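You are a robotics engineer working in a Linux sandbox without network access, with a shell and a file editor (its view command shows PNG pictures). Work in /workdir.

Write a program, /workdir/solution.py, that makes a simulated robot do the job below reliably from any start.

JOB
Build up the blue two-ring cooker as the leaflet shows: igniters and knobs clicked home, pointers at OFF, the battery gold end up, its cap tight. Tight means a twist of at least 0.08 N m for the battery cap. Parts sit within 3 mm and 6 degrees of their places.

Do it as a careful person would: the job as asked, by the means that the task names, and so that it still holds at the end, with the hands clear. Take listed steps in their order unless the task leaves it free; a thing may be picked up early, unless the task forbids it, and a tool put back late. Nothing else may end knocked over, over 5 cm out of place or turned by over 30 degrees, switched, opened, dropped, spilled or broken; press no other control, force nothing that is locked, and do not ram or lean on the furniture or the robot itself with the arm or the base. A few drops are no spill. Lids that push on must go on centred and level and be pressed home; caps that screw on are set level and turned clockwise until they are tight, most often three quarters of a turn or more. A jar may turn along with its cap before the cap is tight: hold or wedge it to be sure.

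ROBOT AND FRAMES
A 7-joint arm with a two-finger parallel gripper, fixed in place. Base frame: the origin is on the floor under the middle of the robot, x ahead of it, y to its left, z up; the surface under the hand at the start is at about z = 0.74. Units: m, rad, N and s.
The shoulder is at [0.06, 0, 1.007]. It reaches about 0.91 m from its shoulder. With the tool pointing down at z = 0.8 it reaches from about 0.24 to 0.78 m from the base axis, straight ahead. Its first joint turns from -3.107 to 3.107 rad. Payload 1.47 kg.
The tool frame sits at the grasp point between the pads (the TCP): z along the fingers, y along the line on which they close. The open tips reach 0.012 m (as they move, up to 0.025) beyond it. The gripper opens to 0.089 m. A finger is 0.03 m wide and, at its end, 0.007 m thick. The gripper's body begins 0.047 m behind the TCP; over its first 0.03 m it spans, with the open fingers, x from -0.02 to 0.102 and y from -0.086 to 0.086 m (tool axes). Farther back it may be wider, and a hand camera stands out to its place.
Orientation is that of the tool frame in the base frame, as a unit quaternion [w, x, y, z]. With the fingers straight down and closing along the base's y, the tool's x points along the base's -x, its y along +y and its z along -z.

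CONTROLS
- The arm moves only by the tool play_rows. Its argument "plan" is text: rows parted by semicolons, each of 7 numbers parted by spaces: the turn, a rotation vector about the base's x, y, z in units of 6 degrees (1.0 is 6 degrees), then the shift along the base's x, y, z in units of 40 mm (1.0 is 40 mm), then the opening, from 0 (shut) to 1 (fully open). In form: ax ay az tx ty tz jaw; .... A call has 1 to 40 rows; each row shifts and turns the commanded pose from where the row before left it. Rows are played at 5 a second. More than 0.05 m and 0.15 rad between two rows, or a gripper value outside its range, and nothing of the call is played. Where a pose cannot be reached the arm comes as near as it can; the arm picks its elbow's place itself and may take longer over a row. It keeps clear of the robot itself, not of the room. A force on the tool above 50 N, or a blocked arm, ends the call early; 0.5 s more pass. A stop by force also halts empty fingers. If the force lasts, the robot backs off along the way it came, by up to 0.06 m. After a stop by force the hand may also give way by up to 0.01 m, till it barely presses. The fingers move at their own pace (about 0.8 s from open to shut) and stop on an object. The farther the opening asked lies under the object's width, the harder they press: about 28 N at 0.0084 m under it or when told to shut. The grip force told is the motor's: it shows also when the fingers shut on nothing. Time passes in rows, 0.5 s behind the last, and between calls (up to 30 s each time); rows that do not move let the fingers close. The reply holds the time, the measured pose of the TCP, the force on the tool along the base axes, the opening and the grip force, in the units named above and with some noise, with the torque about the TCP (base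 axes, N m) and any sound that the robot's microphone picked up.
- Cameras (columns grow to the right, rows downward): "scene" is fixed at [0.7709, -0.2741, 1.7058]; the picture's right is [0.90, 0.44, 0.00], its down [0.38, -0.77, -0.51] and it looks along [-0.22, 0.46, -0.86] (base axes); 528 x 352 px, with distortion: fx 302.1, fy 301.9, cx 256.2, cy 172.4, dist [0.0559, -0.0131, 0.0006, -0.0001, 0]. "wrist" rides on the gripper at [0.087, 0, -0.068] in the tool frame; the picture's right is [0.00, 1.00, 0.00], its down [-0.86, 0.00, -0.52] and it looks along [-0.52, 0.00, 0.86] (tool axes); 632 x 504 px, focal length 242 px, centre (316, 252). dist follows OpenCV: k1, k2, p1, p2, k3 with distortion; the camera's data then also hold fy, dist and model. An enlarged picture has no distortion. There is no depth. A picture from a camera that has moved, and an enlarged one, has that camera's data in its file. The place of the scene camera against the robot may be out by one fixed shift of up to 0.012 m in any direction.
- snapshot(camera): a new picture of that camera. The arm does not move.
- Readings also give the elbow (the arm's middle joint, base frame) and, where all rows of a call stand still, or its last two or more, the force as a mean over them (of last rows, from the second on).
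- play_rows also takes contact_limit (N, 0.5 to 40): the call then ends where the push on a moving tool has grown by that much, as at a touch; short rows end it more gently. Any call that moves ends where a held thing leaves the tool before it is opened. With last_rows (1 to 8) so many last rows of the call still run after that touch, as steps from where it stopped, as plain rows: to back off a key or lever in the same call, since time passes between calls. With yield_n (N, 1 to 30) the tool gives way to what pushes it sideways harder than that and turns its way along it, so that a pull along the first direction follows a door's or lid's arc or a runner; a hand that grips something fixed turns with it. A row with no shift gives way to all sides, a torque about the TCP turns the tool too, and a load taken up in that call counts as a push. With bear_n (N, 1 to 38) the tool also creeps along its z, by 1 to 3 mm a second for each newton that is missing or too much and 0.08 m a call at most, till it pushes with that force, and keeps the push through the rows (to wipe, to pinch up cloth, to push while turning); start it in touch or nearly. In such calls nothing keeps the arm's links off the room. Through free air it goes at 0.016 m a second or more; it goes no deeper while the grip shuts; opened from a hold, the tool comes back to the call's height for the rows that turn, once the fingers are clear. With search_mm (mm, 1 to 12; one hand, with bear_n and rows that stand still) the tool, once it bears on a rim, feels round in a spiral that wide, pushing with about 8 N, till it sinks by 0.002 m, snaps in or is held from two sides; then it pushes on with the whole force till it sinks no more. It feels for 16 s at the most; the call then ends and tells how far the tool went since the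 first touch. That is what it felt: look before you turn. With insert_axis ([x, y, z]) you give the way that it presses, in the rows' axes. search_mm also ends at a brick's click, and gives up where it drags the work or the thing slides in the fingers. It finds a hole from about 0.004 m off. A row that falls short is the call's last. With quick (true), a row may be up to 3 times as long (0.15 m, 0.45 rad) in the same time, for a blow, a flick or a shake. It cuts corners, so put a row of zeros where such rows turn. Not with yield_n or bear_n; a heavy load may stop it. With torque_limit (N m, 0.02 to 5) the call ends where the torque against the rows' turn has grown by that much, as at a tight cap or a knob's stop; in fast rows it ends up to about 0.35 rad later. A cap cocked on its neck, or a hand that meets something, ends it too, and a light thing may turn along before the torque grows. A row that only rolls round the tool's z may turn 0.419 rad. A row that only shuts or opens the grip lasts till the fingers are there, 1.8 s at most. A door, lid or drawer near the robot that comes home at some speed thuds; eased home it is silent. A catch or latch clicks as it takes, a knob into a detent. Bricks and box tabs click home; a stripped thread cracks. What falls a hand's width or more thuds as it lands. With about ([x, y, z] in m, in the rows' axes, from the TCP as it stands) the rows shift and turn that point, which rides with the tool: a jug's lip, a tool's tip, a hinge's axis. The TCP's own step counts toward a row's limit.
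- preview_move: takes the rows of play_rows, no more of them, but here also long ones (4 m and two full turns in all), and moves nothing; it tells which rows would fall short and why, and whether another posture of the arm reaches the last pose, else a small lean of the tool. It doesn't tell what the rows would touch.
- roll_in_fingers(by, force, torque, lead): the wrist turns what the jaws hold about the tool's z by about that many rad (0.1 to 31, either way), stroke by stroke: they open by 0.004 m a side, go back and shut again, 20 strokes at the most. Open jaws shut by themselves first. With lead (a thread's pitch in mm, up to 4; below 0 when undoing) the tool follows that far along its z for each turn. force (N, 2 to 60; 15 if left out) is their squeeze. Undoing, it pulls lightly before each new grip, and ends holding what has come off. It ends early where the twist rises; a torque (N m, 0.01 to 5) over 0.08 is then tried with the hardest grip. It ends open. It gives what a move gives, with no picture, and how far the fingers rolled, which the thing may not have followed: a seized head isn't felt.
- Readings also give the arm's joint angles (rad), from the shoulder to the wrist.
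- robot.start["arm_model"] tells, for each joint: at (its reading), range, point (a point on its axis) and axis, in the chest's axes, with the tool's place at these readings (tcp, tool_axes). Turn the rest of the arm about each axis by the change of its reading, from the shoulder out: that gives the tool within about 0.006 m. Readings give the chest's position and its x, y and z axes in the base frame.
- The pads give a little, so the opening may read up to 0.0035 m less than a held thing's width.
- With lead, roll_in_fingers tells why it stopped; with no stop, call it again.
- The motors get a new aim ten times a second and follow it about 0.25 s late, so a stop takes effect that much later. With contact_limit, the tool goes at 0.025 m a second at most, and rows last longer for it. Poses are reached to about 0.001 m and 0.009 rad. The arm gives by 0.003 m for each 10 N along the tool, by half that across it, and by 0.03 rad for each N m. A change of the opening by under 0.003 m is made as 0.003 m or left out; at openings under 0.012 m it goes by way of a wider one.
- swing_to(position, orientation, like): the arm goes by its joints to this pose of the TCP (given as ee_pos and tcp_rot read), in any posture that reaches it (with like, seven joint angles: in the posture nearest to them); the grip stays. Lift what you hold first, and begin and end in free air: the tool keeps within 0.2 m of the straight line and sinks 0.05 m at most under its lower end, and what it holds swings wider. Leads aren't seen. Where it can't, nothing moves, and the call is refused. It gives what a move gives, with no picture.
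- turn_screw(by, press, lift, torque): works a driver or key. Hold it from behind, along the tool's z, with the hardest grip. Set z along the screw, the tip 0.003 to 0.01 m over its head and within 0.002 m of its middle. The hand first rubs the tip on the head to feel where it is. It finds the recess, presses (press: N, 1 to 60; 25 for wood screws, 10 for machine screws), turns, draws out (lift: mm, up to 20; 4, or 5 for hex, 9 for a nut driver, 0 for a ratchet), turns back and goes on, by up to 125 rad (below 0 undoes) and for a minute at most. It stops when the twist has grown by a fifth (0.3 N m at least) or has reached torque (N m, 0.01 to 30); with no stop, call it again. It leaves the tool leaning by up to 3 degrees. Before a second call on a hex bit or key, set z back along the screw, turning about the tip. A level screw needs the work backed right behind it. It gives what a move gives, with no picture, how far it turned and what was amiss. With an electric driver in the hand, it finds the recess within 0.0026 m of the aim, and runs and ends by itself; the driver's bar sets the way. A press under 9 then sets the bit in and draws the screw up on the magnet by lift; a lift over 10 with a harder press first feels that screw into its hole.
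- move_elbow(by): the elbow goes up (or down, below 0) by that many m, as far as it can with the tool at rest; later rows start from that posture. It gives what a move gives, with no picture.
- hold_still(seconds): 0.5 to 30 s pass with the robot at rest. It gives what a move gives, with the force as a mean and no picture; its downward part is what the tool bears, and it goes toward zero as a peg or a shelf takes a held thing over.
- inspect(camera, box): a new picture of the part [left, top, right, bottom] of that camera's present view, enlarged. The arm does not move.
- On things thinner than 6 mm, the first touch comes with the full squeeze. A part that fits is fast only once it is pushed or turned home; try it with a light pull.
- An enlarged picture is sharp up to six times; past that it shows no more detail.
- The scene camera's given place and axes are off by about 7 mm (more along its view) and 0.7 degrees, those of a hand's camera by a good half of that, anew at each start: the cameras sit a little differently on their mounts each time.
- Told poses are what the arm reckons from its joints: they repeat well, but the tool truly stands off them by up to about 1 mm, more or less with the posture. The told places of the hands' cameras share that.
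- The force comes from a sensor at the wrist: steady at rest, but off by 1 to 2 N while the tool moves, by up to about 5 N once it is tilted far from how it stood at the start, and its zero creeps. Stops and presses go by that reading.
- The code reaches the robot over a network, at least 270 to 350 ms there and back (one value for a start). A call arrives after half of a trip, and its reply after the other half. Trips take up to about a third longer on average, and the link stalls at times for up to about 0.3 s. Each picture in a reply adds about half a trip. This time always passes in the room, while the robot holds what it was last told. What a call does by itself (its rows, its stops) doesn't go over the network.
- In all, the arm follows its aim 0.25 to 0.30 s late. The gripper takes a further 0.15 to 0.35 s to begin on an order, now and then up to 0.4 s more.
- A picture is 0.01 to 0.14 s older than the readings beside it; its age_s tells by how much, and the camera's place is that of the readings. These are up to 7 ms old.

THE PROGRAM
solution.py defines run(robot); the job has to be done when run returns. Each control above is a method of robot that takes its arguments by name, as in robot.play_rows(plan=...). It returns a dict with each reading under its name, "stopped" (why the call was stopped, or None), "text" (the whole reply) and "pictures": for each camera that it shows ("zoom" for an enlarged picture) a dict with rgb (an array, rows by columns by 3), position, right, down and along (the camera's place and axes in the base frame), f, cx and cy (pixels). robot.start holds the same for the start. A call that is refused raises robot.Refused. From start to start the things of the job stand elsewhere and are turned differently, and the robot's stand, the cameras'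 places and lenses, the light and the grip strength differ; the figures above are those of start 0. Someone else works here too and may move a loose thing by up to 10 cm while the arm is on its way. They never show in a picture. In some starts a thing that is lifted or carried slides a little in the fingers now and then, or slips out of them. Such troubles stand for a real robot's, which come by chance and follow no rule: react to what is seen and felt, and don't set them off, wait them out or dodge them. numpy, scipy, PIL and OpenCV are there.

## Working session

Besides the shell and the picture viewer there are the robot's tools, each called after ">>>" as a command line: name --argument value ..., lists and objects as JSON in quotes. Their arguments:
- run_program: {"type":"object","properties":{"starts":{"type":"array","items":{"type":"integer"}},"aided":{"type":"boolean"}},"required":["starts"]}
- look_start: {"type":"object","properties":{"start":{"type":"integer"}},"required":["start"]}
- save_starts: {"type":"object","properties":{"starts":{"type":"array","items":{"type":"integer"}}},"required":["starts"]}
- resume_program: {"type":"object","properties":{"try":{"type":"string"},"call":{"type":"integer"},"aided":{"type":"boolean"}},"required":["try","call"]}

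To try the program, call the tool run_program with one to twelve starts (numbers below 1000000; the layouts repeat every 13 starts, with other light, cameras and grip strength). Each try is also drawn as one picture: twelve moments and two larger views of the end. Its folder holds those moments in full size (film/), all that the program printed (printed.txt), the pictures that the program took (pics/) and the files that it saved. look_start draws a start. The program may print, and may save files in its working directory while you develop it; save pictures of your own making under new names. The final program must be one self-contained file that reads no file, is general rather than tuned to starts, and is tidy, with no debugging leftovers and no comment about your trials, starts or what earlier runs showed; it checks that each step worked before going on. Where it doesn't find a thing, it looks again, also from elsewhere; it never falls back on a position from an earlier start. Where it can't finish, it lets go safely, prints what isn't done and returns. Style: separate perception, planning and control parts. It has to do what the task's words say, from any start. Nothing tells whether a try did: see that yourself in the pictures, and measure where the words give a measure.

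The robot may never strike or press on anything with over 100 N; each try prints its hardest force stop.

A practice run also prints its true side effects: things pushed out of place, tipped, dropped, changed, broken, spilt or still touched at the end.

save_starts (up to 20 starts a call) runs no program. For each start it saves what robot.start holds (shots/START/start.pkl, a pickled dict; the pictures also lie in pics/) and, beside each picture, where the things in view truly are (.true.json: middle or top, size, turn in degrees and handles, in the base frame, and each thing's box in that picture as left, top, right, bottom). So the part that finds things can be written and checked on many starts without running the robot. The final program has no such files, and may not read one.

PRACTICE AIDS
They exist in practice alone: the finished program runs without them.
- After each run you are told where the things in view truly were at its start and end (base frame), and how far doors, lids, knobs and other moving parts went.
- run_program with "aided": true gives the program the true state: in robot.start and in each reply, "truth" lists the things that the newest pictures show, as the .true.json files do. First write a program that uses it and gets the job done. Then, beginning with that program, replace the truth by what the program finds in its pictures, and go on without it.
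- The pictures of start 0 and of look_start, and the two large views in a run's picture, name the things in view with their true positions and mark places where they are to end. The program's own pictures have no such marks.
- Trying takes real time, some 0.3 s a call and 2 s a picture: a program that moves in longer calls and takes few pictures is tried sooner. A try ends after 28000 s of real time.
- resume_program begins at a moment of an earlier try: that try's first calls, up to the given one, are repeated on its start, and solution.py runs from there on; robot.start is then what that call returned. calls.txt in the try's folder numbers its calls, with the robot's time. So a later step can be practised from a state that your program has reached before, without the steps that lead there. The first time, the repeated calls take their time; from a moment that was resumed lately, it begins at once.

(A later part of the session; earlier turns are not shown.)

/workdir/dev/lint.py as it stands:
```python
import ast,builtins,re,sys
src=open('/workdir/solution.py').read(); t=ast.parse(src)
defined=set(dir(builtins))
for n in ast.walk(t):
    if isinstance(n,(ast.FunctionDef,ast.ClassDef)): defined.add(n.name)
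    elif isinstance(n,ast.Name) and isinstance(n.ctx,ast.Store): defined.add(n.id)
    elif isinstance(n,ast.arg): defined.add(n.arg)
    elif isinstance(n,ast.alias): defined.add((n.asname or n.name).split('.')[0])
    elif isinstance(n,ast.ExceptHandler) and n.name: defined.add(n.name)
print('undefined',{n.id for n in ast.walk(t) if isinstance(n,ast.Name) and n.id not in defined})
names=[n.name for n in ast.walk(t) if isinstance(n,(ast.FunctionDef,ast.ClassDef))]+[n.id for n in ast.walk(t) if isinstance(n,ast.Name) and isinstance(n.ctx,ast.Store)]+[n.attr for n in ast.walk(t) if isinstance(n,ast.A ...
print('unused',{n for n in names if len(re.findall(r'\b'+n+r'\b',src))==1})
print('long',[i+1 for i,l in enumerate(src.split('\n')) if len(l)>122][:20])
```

View /workdir/dev/a.png

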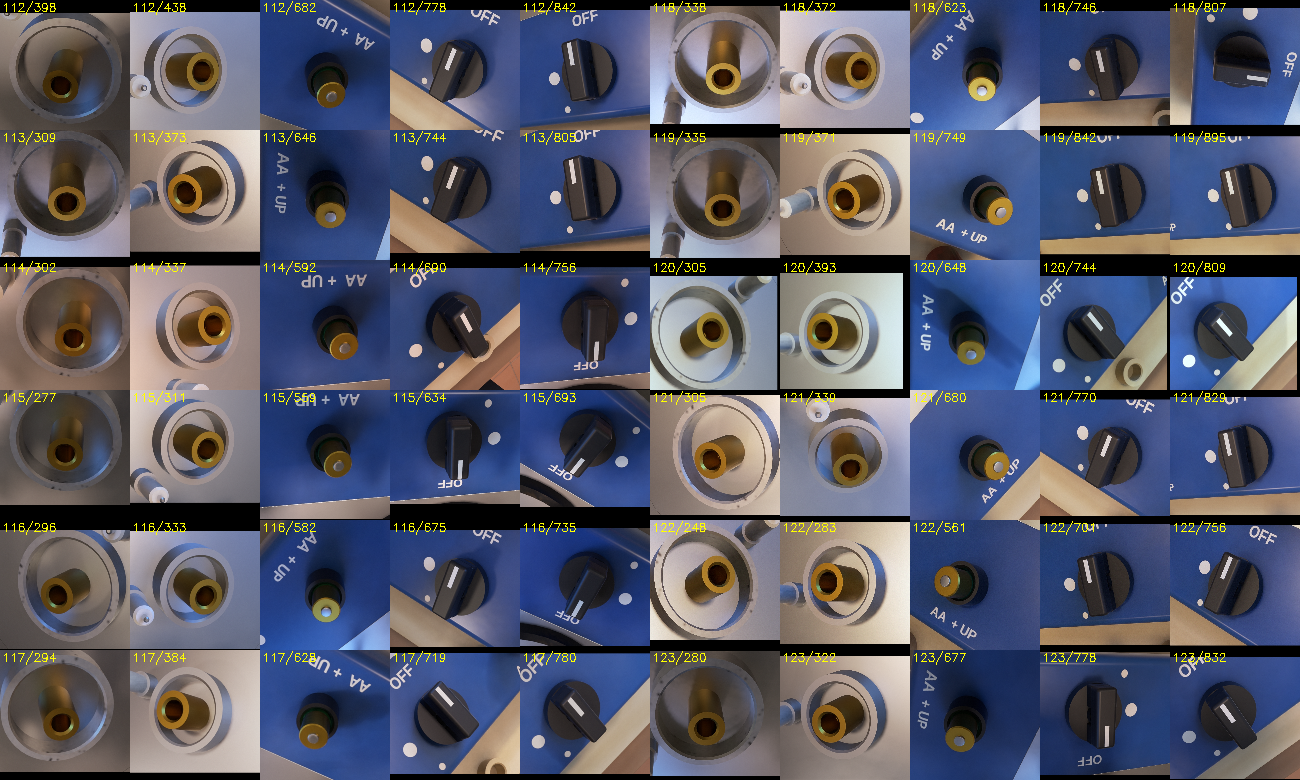

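```bash
cd /workdir && md5sum solution.py runs/024_start100/solution.py runs/027_start123/solution.py && python3 dev/lint.py && grep -nE "^(import|from) " solution.py && grep -niE "#.*(start|trial|run[s ]|debug|todo)|pickle|open\(|truth|DEV" solution.py; grep -n "print(" solution.py; grep -l slipped runs/02[47]_*/printed.txt | wc -l
```

```text
83570ccef7cf0012033cd19913c40f1d  solution.py
83570ccef7cf0012033cd19913c40f1d  runs/024_start100/solution.py
83570ccef7cf0012033cd19913c40f1d  runs/027_start123/solution.py
undefined set()
unused {'run'}
long []
6:from dataclasses import dataclass, field, replace
7:from functools import cached_property, lru_cache
8:from itertools import islice
10:import cv2
11:import numpy as np
12:from numpy.lib.stride_tricks import sliding_window_view
13:from scipy.optimize import least_squares
14:from scipy.spatial.distance import cdist
15:from scipy.spatial.transform import Rotation
2131:                print(f"{step.name}: {trouble}")
2218:        print("The cooker is built up.")
2220:        print(f"Stopped: {reason}. Not done: {', '.join(step.name for step in assembly.pending)}.")
5
```

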